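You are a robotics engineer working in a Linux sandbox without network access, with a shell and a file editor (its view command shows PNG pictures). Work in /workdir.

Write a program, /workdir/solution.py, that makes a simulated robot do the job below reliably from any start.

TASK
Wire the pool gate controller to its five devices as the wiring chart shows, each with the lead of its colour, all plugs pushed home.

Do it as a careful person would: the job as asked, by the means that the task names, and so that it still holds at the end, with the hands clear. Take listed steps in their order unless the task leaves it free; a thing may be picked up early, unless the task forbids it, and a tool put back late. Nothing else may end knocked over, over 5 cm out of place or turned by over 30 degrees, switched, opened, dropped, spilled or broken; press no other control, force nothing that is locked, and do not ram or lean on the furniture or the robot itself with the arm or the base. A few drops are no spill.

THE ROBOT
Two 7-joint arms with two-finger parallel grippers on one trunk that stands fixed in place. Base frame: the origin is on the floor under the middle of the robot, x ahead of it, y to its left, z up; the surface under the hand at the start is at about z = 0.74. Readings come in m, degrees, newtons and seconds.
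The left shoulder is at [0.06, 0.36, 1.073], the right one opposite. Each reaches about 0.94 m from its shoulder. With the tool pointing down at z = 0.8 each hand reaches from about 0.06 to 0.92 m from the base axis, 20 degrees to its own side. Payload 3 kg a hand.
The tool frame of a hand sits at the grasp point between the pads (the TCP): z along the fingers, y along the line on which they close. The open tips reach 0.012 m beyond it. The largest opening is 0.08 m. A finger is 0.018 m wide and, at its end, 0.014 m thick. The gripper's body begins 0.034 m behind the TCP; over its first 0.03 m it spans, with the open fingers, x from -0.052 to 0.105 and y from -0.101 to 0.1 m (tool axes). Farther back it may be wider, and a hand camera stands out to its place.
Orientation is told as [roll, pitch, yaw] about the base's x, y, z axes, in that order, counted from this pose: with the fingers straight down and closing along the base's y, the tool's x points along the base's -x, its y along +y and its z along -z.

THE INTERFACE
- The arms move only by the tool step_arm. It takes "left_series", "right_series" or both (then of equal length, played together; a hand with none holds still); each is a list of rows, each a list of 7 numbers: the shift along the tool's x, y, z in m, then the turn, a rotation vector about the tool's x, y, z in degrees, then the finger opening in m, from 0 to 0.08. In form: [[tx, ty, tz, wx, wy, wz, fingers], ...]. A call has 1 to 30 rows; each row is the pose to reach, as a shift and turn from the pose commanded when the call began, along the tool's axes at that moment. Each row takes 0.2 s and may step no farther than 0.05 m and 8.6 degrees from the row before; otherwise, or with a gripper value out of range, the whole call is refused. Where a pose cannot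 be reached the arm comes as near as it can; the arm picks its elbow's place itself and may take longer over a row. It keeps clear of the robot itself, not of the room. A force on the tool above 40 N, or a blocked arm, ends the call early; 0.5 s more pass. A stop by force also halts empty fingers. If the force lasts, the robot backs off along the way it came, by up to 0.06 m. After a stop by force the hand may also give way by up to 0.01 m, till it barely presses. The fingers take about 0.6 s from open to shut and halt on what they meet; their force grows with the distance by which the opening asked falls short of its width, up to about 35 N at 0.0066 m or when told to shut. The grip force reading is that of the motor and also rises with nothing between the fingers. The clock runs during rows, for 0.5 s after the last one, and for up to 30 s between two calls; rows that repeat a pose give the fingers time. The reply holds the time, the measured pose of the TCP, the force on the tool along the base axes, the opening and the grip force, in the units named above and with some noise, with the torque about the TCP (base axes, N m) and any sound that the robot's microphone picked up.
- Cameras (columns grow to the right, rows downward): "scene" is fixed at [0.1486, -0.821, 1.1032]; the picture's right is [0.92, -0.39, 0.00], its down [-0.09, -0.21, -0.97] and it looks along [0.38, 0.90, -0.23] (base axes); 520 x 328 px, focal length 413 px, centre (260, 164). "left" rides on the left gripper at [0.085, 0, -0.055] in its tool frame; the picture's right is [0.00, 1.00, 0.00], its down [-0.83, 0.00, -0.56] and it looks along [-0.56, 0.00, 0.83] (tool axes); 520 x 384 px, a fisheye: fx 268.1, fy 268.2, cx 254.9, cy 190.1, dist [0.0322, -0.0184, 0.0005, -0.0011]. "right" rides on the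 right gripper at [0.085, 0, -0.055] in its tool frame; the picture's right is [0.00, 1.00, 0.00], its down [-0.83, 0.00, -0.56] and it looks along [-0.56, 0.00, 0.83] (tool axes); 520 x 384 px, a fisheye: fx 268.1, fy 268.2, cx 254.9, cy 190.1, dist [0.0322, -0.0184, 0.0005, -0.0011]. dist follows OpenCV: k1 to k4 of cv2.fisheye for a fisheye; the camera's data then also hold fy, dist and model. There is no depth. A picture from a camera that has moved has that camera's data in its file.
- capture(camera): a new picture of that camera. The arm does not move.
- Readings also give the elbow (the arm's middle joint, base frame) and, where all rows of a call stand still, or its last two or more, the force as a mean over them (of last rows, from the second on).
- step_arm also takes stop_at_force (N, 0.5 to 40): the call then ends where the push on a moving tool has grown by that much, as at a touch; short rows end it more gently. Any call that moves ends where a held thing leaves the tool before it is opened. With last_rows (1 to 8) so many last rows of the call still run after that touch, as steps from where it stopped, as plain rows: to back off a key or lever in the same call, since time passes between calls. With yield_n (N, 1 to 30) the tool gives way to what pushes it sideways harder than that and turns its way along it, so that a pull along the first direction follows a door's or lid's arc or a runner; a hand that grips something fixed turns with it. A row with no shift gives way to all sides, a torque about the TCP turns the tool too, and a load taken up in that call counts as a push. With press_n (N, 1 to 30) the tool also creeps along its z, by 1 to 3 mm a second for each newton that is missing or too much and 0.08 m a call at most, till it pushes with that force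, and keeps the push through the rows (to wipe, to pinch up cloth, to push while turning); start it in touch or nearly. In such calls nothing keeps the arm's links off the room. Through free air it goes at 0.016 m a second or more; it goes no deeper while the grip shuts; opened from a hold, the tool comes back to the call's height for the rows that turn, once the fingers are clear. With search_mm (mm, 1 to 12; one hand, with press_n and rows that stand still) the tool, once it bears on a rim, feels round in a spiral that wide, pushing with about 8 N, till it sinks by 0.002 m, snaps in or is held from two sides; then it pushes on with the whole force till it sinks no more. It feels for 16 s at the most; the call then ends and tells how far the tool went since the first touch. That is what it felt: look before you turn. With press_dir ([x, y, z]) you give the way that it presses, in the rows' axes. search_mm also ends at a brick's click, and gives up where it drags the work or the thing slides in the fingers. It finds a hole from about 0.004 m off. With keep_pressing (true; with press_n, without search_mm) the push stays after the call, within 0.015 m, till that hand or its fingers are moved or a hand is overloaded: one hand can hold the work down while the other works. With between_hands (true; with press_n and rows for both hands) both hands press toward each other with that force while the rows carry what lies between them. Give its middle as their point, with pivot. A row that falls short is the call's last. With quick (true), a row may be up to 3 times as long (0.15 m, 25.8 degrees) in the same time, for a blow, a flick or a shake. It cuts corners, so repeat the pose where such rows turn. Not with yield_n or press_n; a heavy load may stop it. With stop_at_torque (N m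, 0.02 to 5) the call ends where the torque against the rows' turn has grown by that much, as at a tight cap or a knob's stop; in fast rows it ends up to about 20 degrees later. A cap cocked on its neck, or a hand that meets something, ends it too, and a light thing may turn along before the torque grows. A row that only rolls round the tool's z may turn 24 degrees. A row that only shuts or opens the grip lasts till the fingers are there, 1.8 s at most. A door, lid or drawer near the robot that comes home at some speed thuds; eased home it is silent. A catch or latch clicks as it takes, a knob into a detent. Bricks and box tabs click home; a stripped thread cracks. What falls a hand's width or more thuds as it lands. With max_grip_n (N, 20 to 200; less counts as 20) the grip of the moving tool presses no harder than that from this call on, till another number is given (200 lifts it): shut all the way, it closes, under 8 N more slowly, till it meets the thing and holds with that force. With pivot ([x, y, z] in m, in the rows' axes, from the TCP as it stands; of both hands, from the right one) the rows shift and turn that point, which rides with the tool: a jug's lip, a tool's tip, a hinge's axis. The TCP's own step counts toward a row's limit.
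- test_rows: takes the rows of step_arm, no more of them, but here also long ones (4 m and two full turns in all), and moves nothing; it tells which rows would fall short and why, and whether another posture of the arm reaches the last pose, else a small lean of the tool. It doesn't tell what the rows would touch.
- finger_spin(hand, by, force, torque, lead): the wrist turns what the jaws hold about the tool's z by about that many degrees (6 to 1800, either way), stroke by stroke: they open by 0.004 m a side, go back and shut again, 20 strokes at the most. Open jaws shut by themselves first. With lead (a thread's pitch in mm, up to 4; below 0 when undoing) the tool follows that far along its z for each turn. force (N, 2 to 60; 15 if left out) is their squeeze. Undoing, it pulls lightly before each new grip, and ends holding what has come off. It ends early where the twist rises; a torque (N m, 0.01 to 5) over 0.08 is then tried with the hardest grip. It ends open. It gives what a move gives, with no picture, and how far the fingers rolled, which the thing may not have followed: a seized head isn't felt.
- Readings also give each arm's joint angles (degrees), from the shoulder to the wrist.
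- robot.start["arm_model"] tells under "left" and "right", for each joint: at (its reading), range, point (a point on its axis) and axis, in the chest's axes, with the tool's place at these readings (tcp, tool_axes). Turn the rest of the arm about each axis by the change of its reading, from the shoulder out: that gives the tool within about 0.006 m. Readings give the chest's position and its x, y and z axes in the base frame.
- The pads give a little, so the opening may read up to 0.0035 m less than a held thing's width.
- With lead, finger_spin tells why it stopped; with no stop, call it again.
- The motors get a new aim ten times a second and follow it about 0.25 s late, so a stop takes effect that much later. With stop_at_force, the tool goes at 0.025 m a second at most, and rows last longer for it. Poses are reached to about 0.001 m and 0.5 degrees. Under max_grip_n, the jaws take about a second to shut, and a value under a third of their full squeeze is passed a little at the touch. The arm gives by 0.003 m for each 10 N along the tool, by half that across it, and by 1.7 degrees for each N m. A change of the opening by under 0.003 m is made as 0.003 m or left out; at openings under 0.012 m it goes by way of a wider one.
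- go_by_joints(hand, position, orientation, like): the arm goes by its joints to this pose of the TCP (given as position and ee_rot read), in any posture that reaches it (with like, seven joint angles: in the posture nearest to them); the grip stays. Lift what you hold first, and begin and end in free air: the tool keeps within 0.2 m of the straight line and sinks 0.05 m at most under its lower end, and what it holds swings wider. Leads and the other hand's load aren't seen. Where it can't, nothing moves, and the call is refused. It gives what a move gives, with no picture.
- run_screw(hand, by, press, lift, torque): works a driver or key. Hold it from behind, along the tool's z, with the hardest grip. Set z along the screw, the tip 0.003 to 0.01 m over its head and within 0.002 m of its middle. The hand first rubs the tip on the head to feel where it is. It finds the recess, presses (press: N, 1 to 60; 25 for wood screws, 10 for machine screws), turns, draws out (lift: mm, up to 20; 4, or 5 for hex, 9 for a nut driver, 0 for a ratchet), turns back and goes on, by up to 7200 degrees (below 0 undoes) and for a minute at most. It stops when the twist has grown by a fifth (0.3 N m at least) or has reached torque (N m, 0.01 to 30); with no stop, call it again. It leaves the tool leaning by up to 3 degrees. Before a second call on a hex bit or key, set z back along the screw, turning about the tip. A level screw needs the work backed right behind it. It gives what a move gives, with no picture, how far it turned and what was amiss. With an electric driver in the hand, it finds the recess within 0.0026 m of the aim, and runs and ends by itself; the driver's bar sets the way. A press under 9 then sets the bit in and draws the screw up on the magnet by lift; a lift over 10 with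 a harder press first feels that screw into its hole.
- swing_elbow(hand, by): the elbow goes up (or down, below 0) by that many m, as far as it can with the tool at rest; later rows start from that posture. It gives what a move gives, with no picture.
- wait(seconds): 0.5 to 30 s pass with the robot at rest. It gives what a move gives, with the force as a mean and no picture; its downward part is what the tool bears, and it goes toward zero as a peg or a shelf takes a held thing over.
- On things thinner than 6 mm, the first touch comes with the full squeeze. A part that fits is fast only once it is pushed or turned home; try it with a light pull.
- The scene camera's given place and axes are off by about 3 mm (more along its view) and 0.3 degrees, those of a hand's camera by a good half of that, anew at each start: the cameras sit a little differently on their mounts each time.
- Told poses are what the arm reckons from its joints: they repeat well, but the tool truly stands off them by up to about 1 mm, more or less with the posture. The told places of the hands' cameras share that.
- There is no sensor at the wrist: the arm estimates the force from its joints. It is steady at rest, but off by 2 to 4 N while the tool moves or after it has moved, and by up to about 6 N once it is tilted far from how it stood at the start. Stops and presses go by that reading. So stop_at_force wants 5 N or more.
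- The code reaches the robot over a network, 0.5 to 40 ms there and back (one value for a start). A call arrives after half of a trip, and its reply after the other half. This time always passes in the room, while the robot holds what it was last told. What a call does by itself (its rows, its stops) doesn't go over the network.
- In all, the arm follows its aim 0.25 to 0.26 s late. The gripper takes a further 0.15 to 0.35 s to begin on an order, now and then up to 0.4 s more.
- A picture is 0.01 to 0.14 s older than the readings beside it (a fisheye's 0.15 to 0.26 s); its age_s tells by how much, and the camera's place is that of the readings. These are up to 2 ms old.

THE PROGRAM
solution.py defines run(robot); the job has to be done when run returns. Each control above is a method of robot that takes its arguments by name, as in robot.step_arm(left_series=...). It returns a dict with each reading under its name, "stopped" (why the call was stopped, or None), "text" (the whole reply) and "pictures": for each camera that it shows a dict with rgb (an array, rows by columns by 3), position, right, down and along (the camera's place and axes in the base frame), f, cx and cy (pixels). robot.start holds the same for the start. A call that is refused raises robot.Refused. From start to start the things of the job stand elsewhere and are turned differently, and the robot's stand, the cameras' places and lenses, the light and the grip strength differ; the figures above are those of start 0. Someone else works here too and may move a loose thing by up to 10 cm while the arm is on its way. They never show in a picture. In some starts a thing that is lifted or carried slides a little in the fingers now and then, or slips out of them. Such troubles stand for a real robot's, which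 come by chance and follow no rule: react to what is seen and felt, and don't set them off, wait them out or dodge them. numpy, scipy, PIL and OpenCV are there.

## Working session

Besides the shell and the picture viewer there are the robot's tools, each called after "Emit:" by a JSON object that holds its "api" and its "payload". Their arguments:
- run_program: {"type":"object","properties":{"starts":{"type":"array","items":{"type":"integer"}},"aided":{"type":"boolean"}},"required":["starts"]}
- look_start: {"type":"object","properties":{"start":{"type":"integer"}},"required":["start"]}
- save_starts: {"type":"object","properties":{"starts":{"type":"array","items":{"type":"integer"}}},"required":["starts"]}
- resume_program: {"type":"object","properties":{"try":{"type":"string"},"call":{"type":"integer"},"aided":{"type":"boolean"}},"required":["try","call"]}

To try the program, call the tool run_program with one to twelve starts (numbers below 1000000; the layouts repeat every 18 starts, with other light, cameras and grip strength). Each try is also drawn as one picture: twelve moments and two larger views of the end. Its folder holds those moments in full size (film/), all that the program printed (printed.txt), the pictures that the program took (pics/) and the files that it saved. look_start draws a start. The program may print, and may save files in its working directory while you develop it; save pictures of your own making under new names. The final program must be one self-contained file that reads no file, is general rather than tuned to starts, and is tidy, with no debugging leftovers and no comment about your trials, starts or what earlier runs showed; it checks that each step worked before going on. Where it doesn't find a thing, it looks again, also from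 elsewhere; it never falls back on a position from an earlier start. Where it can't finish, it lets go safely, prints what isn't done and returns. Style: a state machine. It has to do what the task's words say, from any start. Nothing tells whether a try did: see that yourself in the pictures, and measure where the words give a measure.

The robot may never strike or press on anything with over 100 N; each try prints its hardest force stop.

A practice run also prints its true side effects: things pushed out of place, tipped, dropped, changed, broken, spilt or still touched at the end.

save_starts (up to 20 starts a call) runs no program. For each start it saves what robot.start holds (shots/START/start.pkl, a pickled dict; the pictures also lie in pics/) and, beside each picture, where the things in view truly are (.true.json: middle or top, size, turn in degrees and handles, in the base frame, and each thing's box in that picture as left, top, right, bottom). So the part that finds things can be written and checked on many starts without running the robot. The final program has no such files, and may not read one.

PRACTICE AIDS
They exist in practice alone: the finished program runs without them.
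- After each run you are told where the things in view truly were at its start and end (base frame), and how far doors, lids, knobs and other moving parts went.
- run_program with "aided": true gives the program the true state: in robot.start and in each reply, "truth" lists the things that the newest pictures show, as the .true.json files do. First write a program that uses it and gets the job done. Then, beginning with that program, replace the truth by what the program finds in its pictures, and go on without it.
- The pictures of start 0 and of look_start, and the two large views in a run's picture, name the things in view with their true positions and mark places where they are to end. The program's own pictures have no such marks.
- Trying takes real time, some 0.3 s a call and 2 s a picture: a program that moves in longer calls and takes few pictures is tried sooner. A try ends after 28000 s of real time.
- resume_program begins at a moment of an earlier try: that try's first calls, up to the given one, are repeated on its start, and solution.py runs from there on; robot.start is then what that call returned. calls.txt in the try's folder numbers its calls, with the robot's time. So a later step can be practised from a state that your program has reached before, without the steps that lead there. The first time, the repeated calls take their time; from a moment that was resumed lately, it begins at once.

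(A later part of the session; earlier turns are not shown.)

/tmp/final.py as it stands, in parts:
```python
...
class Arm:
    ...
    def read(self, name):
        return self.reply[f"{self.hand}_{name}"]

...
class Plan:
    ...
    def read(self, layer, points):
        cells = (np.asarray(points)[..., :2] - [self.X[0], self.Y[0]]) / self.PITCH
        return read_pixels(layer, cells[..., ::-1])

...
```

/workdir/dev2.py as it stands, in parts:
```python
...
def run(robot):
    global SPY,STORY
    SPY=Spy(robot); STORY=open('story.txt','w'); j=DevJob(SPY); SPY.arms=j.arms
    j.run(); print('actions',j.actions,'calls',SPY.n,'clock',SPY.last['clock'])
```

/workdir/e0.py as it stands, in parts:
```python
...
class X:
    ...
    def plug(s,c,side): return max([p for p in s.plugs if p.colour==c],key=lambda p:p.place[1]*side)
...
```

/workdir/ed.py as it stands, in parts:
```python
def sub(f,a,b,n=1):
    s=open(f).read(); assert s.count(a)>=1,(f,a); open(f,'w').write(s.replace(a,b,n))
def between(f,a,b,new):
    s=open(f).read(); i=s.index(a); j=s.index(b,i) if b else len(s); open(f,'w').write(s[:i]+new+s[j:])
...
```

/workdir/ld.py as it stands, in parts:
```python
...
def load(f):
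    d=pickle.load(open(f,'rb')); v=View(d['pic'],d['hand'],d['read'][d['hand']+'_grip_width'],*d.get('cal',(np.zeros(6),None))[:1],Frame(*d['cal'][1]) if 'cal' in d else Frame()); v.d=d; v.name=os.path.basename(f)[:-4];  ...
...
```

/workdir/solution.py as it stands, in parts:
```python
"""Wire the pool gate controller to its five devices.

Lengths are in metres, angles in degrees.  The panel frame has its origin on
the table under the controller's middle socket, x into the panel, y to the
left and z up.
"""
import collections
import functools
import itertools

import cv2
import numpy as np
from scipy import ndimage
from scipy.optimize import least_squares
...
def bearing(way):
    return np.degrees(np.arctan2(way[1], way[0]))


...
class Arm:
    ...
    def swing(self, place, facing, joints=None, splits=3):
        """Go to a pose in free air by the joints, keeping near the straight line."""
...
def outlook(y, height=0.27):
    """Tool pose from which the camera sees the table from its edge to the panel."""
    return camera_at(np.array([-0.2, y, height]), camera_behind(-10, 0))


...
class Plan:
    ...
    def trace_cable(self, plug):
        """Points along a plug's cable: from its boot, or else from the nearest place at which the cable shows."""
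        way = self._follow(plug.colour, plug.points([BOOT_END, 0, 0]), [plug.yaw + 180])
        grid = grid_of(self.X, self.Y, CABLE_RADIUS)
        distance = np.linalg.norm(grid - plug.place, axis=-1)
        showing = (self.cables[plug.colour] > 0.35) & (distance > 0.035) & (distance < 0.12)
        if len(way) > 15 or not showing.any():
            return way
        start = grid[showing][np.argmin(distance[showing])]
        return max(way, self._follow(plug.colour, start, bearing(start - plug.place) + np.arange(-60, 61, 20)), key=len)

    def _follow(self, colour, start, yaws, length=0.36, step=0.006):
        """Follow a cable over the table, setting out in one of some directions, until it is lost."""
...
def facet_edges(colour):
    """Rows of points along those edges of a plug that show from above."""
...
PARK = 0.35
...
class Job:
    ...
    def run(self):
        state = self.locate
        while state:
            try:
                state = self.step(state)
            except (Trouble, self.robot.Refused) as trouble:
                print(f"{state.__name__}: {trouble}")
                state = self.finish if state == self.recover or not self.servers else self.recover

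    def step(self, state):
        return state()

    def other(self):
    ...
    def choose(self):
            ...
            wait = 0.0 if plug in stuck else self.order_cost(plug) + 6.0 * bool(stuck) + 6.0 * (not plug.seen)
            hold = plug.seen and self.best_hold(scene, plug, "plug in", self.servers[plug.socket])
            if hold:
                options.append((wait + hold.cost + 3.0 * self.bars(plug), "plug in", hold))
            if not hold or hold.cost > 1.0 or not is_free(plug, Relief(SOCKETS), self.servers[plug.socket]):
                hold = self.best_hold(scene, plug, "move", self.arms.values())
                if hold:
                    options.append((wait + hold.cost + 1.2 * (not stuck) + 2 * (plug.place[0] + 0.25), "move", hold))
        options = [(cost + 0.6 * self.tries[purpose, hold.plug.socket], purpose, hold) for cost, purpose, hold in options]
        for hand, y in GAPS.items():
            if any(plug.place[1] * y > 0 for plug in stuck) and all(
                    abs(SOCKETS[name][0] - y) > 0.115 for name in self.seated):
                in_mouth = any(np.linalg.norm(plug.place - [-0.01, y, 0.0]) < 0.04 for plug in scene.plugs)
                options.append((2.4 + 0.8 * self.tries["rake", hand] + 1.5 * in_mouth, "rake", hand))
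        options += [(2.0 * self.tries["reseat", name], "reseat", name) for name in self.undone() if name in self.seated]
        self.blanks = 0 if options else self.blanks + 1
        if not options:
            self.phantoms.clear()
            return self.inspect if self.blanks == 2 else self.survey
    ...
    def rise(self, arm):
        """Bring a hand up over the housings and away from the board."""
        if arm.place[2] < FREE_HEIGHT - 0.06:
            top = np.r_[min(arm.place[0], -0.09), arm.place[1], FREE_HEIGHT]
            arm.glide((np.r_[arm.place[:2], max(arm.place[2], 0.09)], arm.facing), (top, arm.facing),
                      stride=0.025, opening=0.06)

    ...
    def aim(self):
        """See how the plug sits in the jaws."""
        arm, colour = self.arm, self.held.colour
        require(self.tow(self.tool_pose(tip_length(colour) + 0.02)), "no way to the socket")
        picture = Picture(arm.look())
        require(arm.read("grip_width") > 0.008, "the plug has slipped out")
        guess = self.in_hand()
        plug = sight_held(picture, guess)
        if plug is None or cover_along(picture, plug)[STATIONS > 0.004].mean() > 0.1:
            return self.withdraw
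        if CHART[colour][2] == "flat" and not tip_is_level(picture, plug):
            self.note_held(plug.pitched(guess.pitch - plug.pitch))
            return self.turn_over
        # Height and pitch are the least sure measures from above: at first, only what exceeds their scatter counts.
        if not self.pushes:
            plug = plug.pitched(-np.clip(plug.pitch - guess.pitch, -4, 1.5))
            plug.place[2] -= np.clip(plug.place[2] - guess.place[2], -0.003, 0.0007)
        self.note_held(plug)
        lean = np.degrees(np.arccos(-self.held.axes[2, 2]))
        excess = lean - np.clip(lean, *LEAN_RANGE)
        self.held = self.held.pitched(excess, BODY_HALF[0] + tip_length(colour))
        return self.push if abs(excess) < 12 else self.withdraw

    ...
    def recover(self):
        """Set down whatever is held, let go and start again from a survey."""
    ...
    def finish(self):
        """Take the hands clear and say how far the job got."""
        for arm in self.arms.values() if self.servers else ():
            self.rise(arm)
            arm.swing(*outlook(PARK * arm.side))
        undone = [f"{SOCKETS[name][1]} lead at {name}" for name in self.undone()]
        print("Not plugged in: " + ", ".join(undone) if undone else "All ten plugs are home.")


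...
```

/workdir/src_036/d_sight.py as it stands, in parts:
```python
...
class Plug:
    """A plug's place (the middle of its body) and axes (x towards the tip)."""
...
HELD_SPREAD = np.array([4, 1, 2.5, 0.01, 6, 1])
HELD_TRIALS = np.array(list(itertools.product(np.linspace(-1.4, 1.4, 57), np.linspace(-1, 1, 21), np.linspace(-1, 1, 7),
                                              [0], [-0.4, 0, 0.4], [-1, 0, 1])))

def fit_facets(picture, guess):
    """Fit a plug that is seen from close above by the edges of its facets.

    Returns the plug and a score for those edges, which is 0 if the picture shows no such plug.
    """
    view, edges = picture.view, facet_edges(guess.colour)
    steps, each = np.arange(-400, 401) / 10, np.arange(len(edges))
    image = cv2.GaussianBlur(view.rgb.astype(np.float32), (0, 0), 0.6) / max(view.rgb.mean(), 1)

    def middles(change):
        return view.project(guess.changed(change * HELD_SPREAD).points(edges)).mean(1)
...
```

```bash
cd /workdir; ls shots | tr '\n' ' '; ls shots/3 shots/3/pics; cat dev2.py | head -60; python -c "
import json
d=json.load(open('shots/3/pics/000_scene.true.json'))
print(type(d)); 
for t in (d if isinstance(d,list) else d.get('things',d)): print(t if isinstance(t,str) else {k:v for k,v in t.items() if k in('name','middle','top','size')})
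"
```

```text
0 1 10 11 12 13 14 15 16 17 18 19 2 20 21 22 23 24 25 26 27 28 29 3 30 31 32 33 34 35 4 44 5 6 62 7 8 9 shots/3:
pics
start.pkl

shots/3/pics:
000_left.json
000_left.png
000_left.true.json
000_right.json
000_right.png
000_right.true.json
000_scene.json
000_scene.png
000_scene.true.json
import traceback
def say(*a):
    print(*a, file=SPY.log, flush=True); print(SPY.n,*a, file=STORY, flush=True)
def hs(h): return f"{h.arm.hand[0] if h.arm else '-'} {h.plug.colour}->{h.plug.socket} at{(h.plug.place[:2]*1000).round().astype(int).tolist()} y{h.plug.yaw:.0f} {'' if h.plug.seen else 'UNSEEN '}reach{h.reach*1000:.0f} hy{h.yaw} l{h.lean:.0f} g{h.gap*1000:.0f} o{h.opening*1000:.0f} c{h.cost:.1f}"
_fit=sight_held; LAST={}
def sight_held(picture,guess):
    r=_fit(picture,guess); LAST['fit']=None if r is None else np.r_[(r.place-guess.place)*1000,r.pitch-guess.pitch].round(1)
    pickle.dump((guess.colour,guess.place,guess.axes),open(f'guess{SPY.n:03d}.pk','wb')); return r
class DevJob(Job):
    k=0
    def step(s,state):
        name=state.__name__; n0=SPY.n
        try: nxt=state()
        except (Trouble,s.robot.Refused) as e:
            say('!',name,e); raise
        except Exception:
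            say(traceback.format_exc()); raise
        if name=='choose':
            what='BLANK' if s.blanks else 'rake '+s.arm.hand if s.purpose=='rake' else 'RESEAT '+s.socket if s.purpose=='reseat' else s.purpose+' '+hs(s.hold)
            say(f'#{s.k}',what,'doubt' if s.scene.doubtful else '',*s.scene.doubtful)
            ex=[] if s.purpose in('rake','reseat') or s.blanks else [[s.hold.place-heading(s.hold.yaw+90)*(s.hold.opening/2+.014),s.hold.place+heading(s.hold.yaw+90)*(s.hold.opening/2+.014)]]
            cv2.imwrite(f'plan{s.k:02d}.png',draw_plan(s.scene.plan,s.scene.plugs,1.0,ex)); s.k+=1
        if name=='take' and nxt!=s.grasp: say('  replan',s.hold and round(s.hold.cost,1))
        if name=='grasp': say('  took',hs(s.hold)[-38:],'w',s.arm.read('grip_width'))
        if name=='lay': say('  laid',(s.arm.place[:2]*1000).round(),round(np.degrees(np.arctan2(s.arm.facing[1,2],s.arm.facing[0,2]))))
        if name=='aim': say('  aim',LAST['fit'],nxt.__name__)
        if name=='push': say('  push',((s.arm.place-s.tool_pose(0)[0])*1000).round(1),'search'*(SPY.n-n0>2),'S'*('snap' in s.arm.heard))
        if name=='ease' and SPY.n>n0: say('  ease',SPY.n-n0,'S'*('snap' in s.arm.heard),nxt.__name__)
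        if name=='stretch' and SPY.n>n0+2: say('  stretched')
        if name=='draw': say('  drew',(s.arm.place[:2]*1000).round())
        if name in('release','inspect','reseat'): say('  '+name,nxt.__name__,10-len(s.undone()))
        pop=any('pop' in a.heard for a in s.arms.values())
        if pop and not s.pop: say('  POP in',name)
        s.pop=pop
        return nxt
    pop=False
    def tow(s,*p):
        r=Job.tow(s,*p)
        if not r: say('  SNAG',(s.arm.reply['stopped'] or '')[-30:])
        return r
    def gap_at(s,name):
        g=Job.gap_at(s,name); say('    gap',name,None if g is None else round(g*1000,1)); return g
def run(robot):
    global SPY,STORY
    SPY=Spy(robot); STORY=open('story.txt','w'); j=DevJob(SPY); SPY.arms=j.arms
    j.run(); print('actions',j.actions,'calls',SPY.n,'clock',SPY.last['clock'])
<class 'dict'>
{'name': 'blue gate lead'}
{'name': 'blue plug', 'size': [0.015, 0.015, 0.051]}
{'name': 'blue plug', 'size': [0.015, 0.015, 0.051]}
{'name': 'red gate lead'}
{'name': 'red plug', 'size': [0.015, 0.015, 0.048]}
{'name': 'red plug', 'size': [0.015, 0.015, 0.048]}
{'name': 'green gate lead'}
{'name': 'green plug', 'size': [0.015, 0.015, 0.052]}
{'name': 'green plug', 'size': [0.015, 0.015, 0.052]}
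{'name': 'orange gate lead'}
{'name': 'orange plug', 'size': [0.015, 0.015, 0.048]}
{'name': 'orange plug', 'size': [0.015, 0.015, 0.048]}
{'name': 'yellow gate lead'}
{'name': 'yellow plug', 'size': [0.015, 0.015, 0.051]}
{'name': 'yellow plug', 'size': [0.015, 0.015, 0.051]}
```

```bash
cd /workdir; python st.py 036_start99; ls runs/036_start99 | grep -v pkl
```

```text
41#0 move l red>psu at[-108, 158] y109 l15 c0.2 |51 laid [-184. 152.] 100
64#1 move r red>POWER at[-71, -389] y-90 reach71 hy-35 c0.8 |74 laid [-165. -322.] -80
88#2 move l orange>STRIKE at[-19, 445] y79 reach-4 hy-93 o32 c0.9 |98 laid [-111. 452.] -100
112#3 move r orange>gate at[-96, -109] y-94 hy70 g6 o35 c1.3 w15 |125 SNAG |125 ! lay the lead did not come along
140#4 IN r green>exit at[-228, -362] y-90 c0.0 |154 S g0.6 =1
175#5 IN r yellow>net at[-180, -225] y-94 c0.0 |189 |P[-6. -0.7 -1.5] search |196 ease 4 S g0.7 =2
214#6 IN l green>EXIT at[-224, 197] y86 c0.0 |228 S g0.2 =3
247#7 IN l blue>card at[-168, 259] y91 c0.0 |261 S g0.3 =4
281#8 move r blue>READER at[-115, -301] y-81 g6 c0.4 |293 SNAG |293 ! lay the lead did not come along
308#9 move l yellow>NETWORK at[-148, 129] y89 hy-91 g6 c0.9 |318 laid [-201. 32.] -100
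332#10 IN l yellow>NETWORK at[-208, 67] y107 c0.0 |346 |P[-6.2 0.4 0.8] |353 ease 5 S g0.3 =5
368#11 move r orange>gate at[-130, -113] y-96 g6 c0.6 |378 laid [-139. -172.] -100
392#12 IN r blue>READER at[-128, -291] y-92 g6 c0.4 |406 S g0.3 =6
426#13 IN l orange>STRIKE at[-111, 383] y88 c0.0 |440 S g-0.2 =7
465#14 IN r orange>gate at[-158, -175] y-105 g6 c0.4 |472 ! grasp the jaws closed on nothing
487#15 IN l red>psu at[-166, 110] y105 g6 o22 c0.3 |500 stretched |500 POP in stretch |503 S g0.6 =8 g0.4 g0.2 g-0.1 g0.2 g-0.3 g0.2 g0.7 gNone |547 inspect survey 7
560#16 move r yellow>net at[-25, -299] y-27 reach59 hy-12 c0.7 w1 |570 laid [-171. -278.] -100
584#17 IN r yellow>net at[-155, -357] y-62 c0.0 |598 S g0.4 =8
620#18 move r orange>gate at[-140, -134] y-80 hy100 g6 c0.9 |630 SNAG d pose is now the measured one |630 ! lay the lead did not come along
643#19 IN r orange>gate at[-163, -268] y-98 g6 c0.4 |657 S g0.7 =9
678#20 IN r red>POWER at[-123, 2] y25 g6 c1.0 |689 SNAG |689 ! carry did not come along |705 POP in survey
705#21 IN r red>POWER at[-101, -51] y-34 g6 o22 c0.3 |719 S g-0.1 =10 g0.5 g0.4 g-0.1 g0.0 g2.1 gNone g0.3 g0.4 g0.8 g1.0 |774 inspect survey 8
787#22 RESEAT NETWORK g2.1 R |800 ease 5 g0.7 =9
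815#23 move l orange>STRIKE at[-19, 31] y4 reach71 hy-31 o14 c2.5 |823 ! grasp the jaws closed on nothing
835#24 move l orange>STRIKE at[-19, 32] y-0 reach83 hy-48 o18 c1.6 |840 replan 3.2
840#25 move l orange>STRIKE at[-20, 33] y1 reach83 hy-29 o14 c3.2 |848 ! grasp the jaws closed on nothing
861#26 move l orange>STRIKE at[-43, -8] y-67 reach83 hy-37 l42 o14 c1.7 |866 replan None
866#27 move l orange>STRIKE at[-49, -11] y-31 reach119 hy-19 o14 c1.8 |880 SNAG |880 drew [-190. -54.]
893#28 IN l orange>STRIKE at[-117, 12] y88 hy72 g6 o35 c1.4 |908 [4.6 0.9 1. -6. ] S g0.2 =10 g1.2 g0.1 g0.1 g1.0 g0.4 g0.2 g0.3 g0.6 g0.9 g1.2 |962 inspect survey 7
975#29 RESEAT psu g1.1 R |988 ease 5 g0.5 =8
1004#30 RESEAT POWER g1.1 R |1017 ease 5 g0.1 =9
1032#31 RESEAT net g1.1 R |1044 ease 5 g0.8 =10 g0.5 g0.5 g0.1 g0.4 g0.5 g0.1 g0.3 g0.6 g1.1 g0.7 |1088 inspect finish 10
calls.txt
film
film.png
guess154.pk
guess189.pk
guess228.pk
guess261.pk
guess346.pk
guess406.pk
guess440.pk
guess503.pk
guess598.pk
guess657.pk
guess719.pk
guess908.pk
log.txt
pics
plan00.png
plan01.png
plan02.png
plan03.png
plan04.png
plan05.png
plan06.png
plan07.png
plan08.png
plan09.png
plan10.png
plan11.png
plan12.png
plan13.png
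plan14.png
plan15.png
plan16.png
plan17.png
plan18.png
plan19.png
plan20.png
plan21.png
plan22.png
plan23.png
plan24.png
plan25.png
plan26.png
plan27.png
plan28.png
plan29.png
plan30.png
plan31.png
printed.txt
solution.py
story.txt
```

```bash
cd /workdir; python - <<'E'
import cv2,numpy as np,pickle
exec(open('/tmp/final.py').read())
tiles=[]
for s in range(18):
    st=pickle.load(open(f'shots/{s}/start.pkl','rb'))
    tiles.append(st['pictures']['scene']['rgb'][...,::-1])
im=np.vstack([np.hstack(tiles[i:i+3]) for i in (0,3,6)])
cv2.imwrite('v/a.png',im)
E
```

```text
(no output)
```

View /workdir/v/a.png

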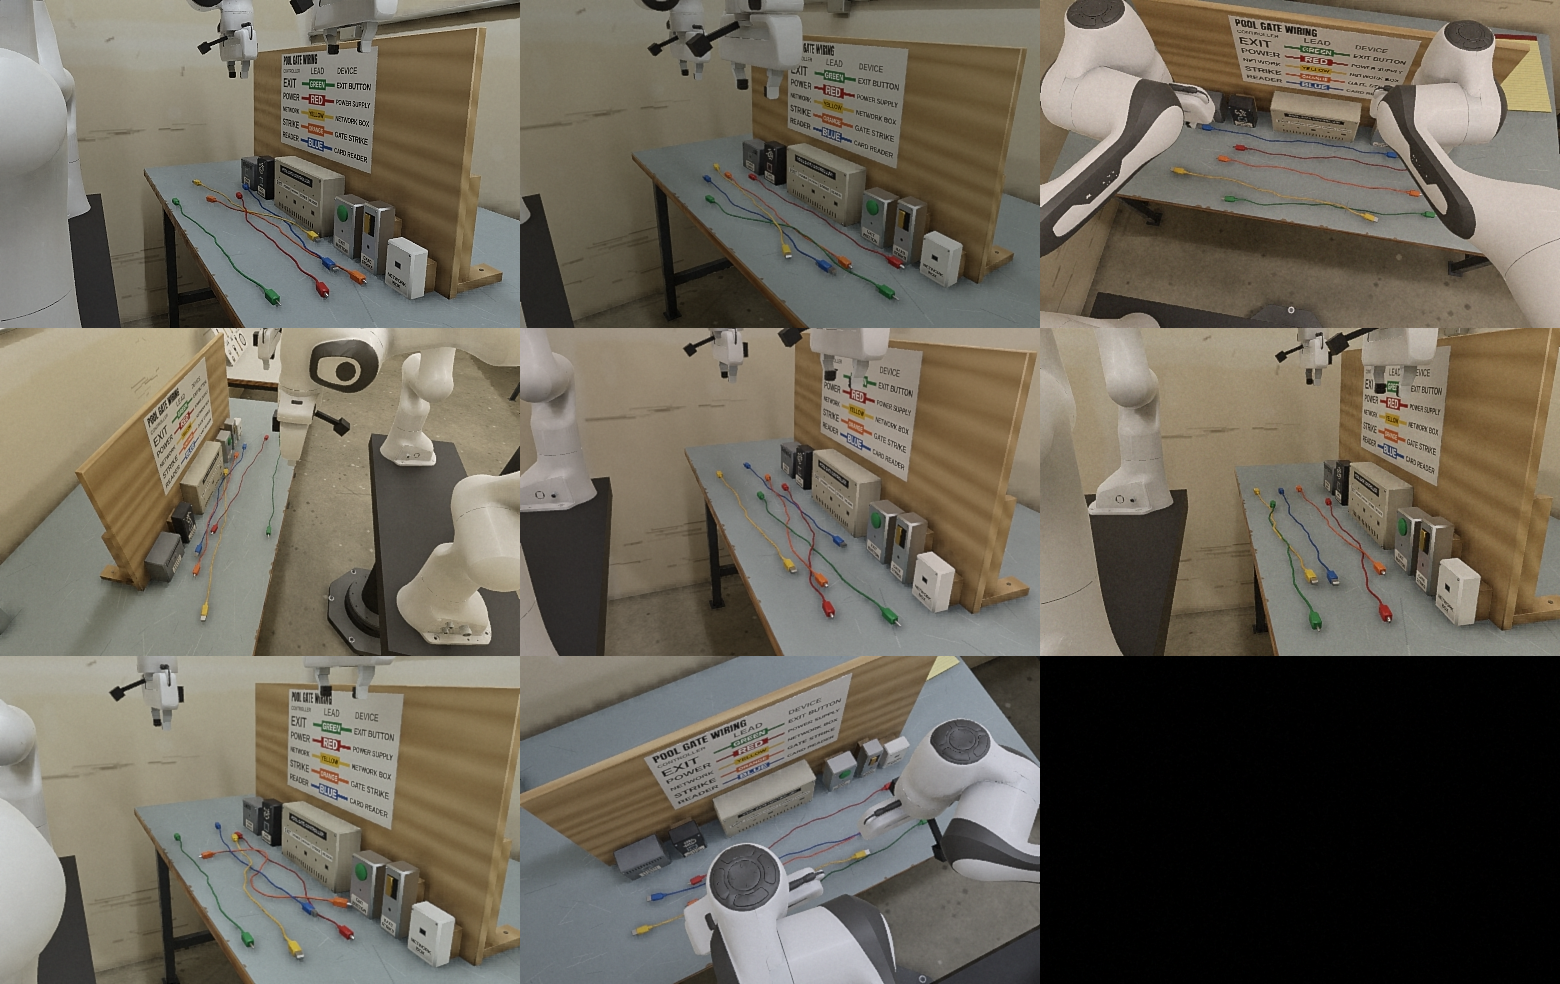

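```bash
cd /workdir; python - <<'E'
import cv2,numpy as np,pickle,glob
for s in (8,26,44,62):
    st=pickle.load(open(f'shots/{s}/start.pkl','rb'))
    print(s,{k:(round(float(p['rgb'].mean()),2),round(float(p['rgb'].std()),2),int(p['rgb'].max())) for k,p in st['pictures'].items()})
for r in sorted(glob.glob('runs/*_start8')):
    print(r,open(r+'/printed.txt').read()[-300:])
    for f in sorted(glob.glob(r+'/*.pkl'))[:6]:
        d=pickle.load(open(f,'rb')); a=d['pic']['rgb']; print(f,a.mean().round(2),a.max())
st=pickle.load(open('shots/8/start.pkl','rb'))
t=[cv2.resize(cv2.GaussianBlur(p['rgb'].astype(np.float32),(0,0),3),(400,280)) for p in st['pictures'].values()]
cv2.imwrite('v/a.png',np.hstack([np.clip((x-x.mean())/x.std()*40+128,0,255) for x in t]).astype(np.uint8))
E
```

```text
8 {'scene': (0.51, 0.8, 6), 'right': (0.51, 0.8, 6), 'left': (0.21, 0.43, 3)}
26 {'scene': (105.52, 33.94, 205), 'right': (123.24, 36.83, 214), 'left': (100.16, 30.14, 196)}
44 {'scene': (115.2, 42.96, 255), 'right': (106.3, 34.45, 194), 'left': (109.27, 32.56, 204)}
62 {'scene': (136.52, 44.39, 255), 'right': (130.92, 40.0, 237), 'left': (108.25, 31.83, 208)}
runs/003_start8 kw)
           ~~~~~~~~~~~~^^^^^^^^^^^^^^^^^^^^^^^^^^^^^^^^
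           ~~~~~~~~~~~~^^
Refused: 0.0802 is not a number from 0 to 0.08

runs/003_start8/w0left.pkl 0.21 3
runs/003_start8/w0right.pkl 0.51 7
runs/003_start8/w0scene.pkl 0.51 6
runs/003_start8/w1left.pkl 0.22 3
runs/003_start8/w1right.pkl 0.51 6
runs/003_start8/w1scene.pkl 0.52 7
```

View /workdir/v/a.png

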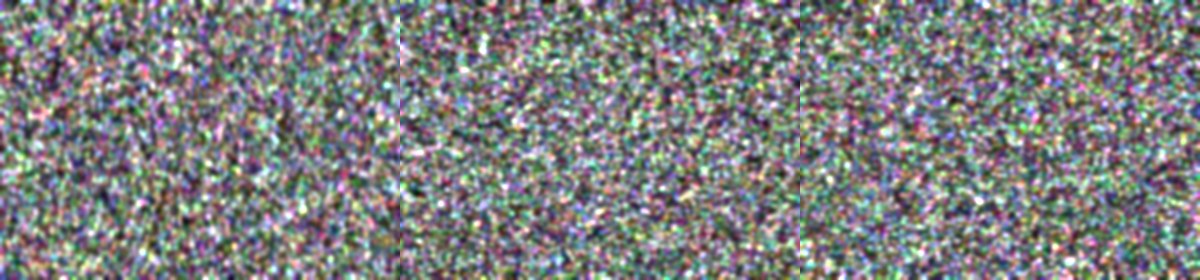

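```bash
cd /workdir; cat ed.py; python - <<'EOF'
from ed import *
sub(A,'''"""Wire the pool gate controller to its five devices.

Lengths''','''"""Wire the pool gate controller to its five devices.

The states of the job:

    locate -> survey -> choose -> take -> grasp -> carry -> stretch -> aim -> push -> ease -> release -> survey
    survey -> inspect -> finish -> report

Plugs that lie too near the panel or under other leads are first brought out
(rake, draw, lay, put_down).  A flat tip on edge goes through turn_over, a
plug that does not go home through back_off, withdraw or reseat, and a step
that fails its check through recover.

Lengths''')
sub(D,'''        return max(way, self._follow(plug.colour, start, bearing(start - plug.place) + np.arange(-60, 61, 20)), key=len)
''','''        yaws = bearing(start - plug.place) + np.arange(-60, 61, 20)
        return max(way, self._follow(plug.colour, start, yaws), key=len)
''')
sub(J,'''        options = [(cost + 0.6 * self.tries[purpose, hold.plug.socket], purpose, hold) for cost, purpose, hold in options]
''','''        options = [(cost + 0.6 * self.tries[purpose, hold.plug.socket], purpose, hold)
                   for cost, purpose, hold in options]
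''')
sub(J,'''        state = self.locate
        while state:
            try:
                state = self.step(state)
            except (Trouble, self.robot.Refused) as trouble:
                print(f"{state.__name__}: {trouble}")
                state = self.finish if state == self.recover or not self.servers else self.recover

    def step(self, state):
        return state()
''','''        after_trouble = {self.locate: self.report, self.recover: self.finish, self.finish: self.report}
        state = self.locate
        while state:
            try:
                state = state()
            except (Trouble, ValueError, self.robot.Refused) as trouble:
                print(f"{state.__name__}: {trouble}")
                state = after_trouble.get(state, self.recover)
''')
sub(J,'''        """Take the hands clear and say how far the job got."""
        for arm in self.arms.values() if self.servers else ():
            self.rise(arm)
            arm.swing(*outlook(PARK * arm.side))
        undone''','''        """Take the hands clear."""
        for arm in self.arms.values():
            self.rise(arm)
            arm.swing(*outlook(PARK * arm.side))
        return self.report

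    def report(self):
        """Say how far the job got."""
        undone''')
sub(J,'''        # Height and pitch are the least sure measures from above: at first, only what exceeds their scatter counts.
''','''        # A view from above tells height and pitch poorly, so before the first push small changes of them are ignored.
''')
s=open('dev2.py').read()
s=s.replace('''    def step(s,state):
''','''    def run(s):
        after={s.locate:s.report,s.recover:s.finish,s.finish:s.report}; state=s.locate
        while state:
            try: state=s.step(state)
            except (Trouble,ValueError,s.robot.Refused) as t: print(f"{state.__name__}: {t}"); state=after.get(state,s.recover)
    def step(s,state):
''')
open('dev2.py','w').write(s)
EOF
awk 'length>120{print FILENAME": "FNR": "length}' src/*.py; cat src/[a-f]_*.py > solution.py; python -c "import solution; print('ok')"; grep -nE "open\(|pickle|truth|print\(|start ?[0-9]|trial|TODO" solution.py; grep -n "#" solution.py | grep -v -- "--"; wc solution.py
```

```text
def sub(f,a,b,n=1):
    s=open(f).read(); assert s.count(a)>=1,(f,a); open(f,'w').write(s.replace(a,b,n))
def between(f,a,b,new):
    s=open(f).read(); i=s.index(a); j=s.index(b,i) if b else len(s); open(f,'w').write(s[:i]+new+s[j:])
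A,B,C,D,E,J=['src/'+n+'.py' for n in ('a_base','b_panel','c_arm','d_sight','e_plan','f_job')]
src/d_sight.py: 266: 121
ok
841:    for trials in (2.5 * HELD_TRIALS, 0.6 * HELD_TRIALS, np.zeros((1, 6))):
849:        cells = np.clip(np.round((trials @ slopes - steps[0]) * 10).astype(int), 20, len(steps) - 21)
850:        scores = np.sqrt(strength + 0.01)[each, cells].sum(1) - 0.02 * ((change + trials) ** 2).sum(1)
857:                               change + trials[best], loss="soft_l1").x
1261:                print(f"{state.__name__}: {trouble}")
1759:        print("Not plugged in: " + ", ".join(undone) if undone else "All ten plugs are home.")
196:# All work is done in one family of postures, with the elbow out to the side.
250:# Housings from left to right: middle, width, height, grey value of the face.
259:# The wiring chart: lead colour, controller port, device, kind of plug.
266:# Width, height and length of each kind of plug's metal tip.
270:# Every socket by name: its place along the panel and the lead that belongs in it.
558:# Hue and usual saturation of each lead, with the table taken as neutral.
710:        # With the pictures weighed more evenly, only cables that lie on the table show in full.
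822:# How far a held plug may be from a guess, as in Plug.changed, and the changes to try in units of that.
901:# The hand in the tool's axes: body, motor, camera and wrist, and one finger from its pad outwards.
1196:# Turns of the plug, and heights, at which one hand offers it to the other.
1200:# Device ends go before their controller ends, and inner leads before those that will lie over them.
1204:# Upward tilts of the plug, and forces in newtons, with which it is pressed home.
1207:# The hand's lean makes up for a plug that has swivelled in the jaws, as far as the housings leave room.
1247:        # For each socket with a plug in it, whether the plug is home; and the gap seen when it had snapped in.
1605:        # A view from above tells height and pitch poorly, so before the first push small changes of them are ignored.
1642:        # A plug that had only crept out goes home without a snap; at every other try it is drawn out altogether.
 1763 10382 89716 solution.py
```

```bash
cd /workdir; python - <<'EOF'
from ed import *
between(D,'HELD_TRIALS = ','\n\ndef fit_facets','''HELD_CHANGES = np.array(list(itertools.product(
    np.linspace(-1.4, 1.4, 57), np.linspace(-1, 1, 21), np.linspace(-1, 1, 7), [0], [-0.4, 0, 0.4], [-1, 0, 1])))
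''')
s=open(D).read().replace('HELD_TRIALS','HELD_CHANGES').replace('trials','shifts'); open(D,'w').write(s)
EOF
grep -n "shifts" src/d_sight.py; awk 'length>120{print FILENAME": "FNR": "length}' src/*.py; cat src/[a-f]_*.py > solution.py; python -c "import solution; print('ok', solution.HELD_CHANGES.shape)"; rm -rf __pycache__; rm -rf src_037; cp -r src src_037; diff -r src_036 src | grep -c '^[<>]'; sed -n 820,830p solution.py
```

```text
288:    for shifts in (2.5 * HELD_CHANGES, 0.6 * HELD_CHANGES, np.zeros((1, 6))):
296:        cells = np.clip(np.round((shifts @ slopes - steps[0]) * 10).astype(int), 20, len(steps) - 21)
297:        scores = np.sqrt(strength + 0.01)[each, cells].sum(1) - 0.02 * ((change + shifts) ** 2).sum(1)
304:                               change + shifts[best], loss="soft_l1").x
324:        shifts = np.arange(-3, 4) * 0.0002
325:        return np.sqrt(np.interp(shifts - wide / 2, across, slope) * np.interp(shifts + wide / 2, across, slope)).max()
src/d_sight.py: 266: 121
ok (75411, 6)
48


# How far a held plug may be from a guess, as in Plug.changed, and the changes to try in units of that.
HELD_SPREAD = np.array([4, 1, 2.5, 0.01, 6, 1])
HELD_CHANGES = np.array(list(itertools.product(
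    np.linspace(-1.4, 1.4, 57), np.linspace(-1, 1, 21), np.linspace(-1, 1, 7), [0], [-0.4, 0, 0.4], [-1, 0, 1])))


def fit_facets(picture, guess):
    """Fit a plug that is seen from close above by the edges of its facets.
```

```bash
cd /workdir; python - <<'EOF'
from ed import *
sub(D,'# How far a held plug may be from a guess, as in Plug.changed, and the changes to try in units of that.','# How far a held plug may be from a guess, as in Plug.changed, and the changes to search in units of that.')
EOF
sed -n 266p src/d_sight.py; awk 'length>120{print FILENAME": "FNR": "length": "$0}' src/*.py
```

```text
    return np.array([np.linspace(*ends, 7) for ends in along + [([x, a, z], [x, b, z]) for x, a, b, z in across]]) / 1000
src/d_sight.py: 266: 121:     return np.array([np.linspace(*ends, 7) for ends in along + [([x, a, z], [x, b, z]) for x, a, b, z in across]]) / 1000
```

```bash
cd /workdir; python - <<'EOF'
from ed import *
sub(D,'''    return np.array([np.linspace(*ends, 7) for ends in along + [([x, a, z], [x, b, z]) for x, a, b, z in across]]) / 1000
''','''    edges = along + [([x, a, z], [x, b, z]) for x, a, b, z in across]
    return np.array([np.linspace(*ends, 7) for ends in edges]) / 1000
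''')
EOF
awk 'length>120{print FILENAME": "FNR": "length}' src/*.py; cat src/[a-f]_*.py > solution.py; python -B -c "
import solution as s
print([s.facet_edges(c).shape for c in s.CHART])"; rm -rf src_037; cp -r src src_037; md5sum solution.py
```

```text
[(15, 7, 3), (15, 7, 3), (14, 7, 3), (15, 7, 3), (14, 7, 3)]
5d28c4e8d814973bbfcf061360c4e29d  solution.py
```

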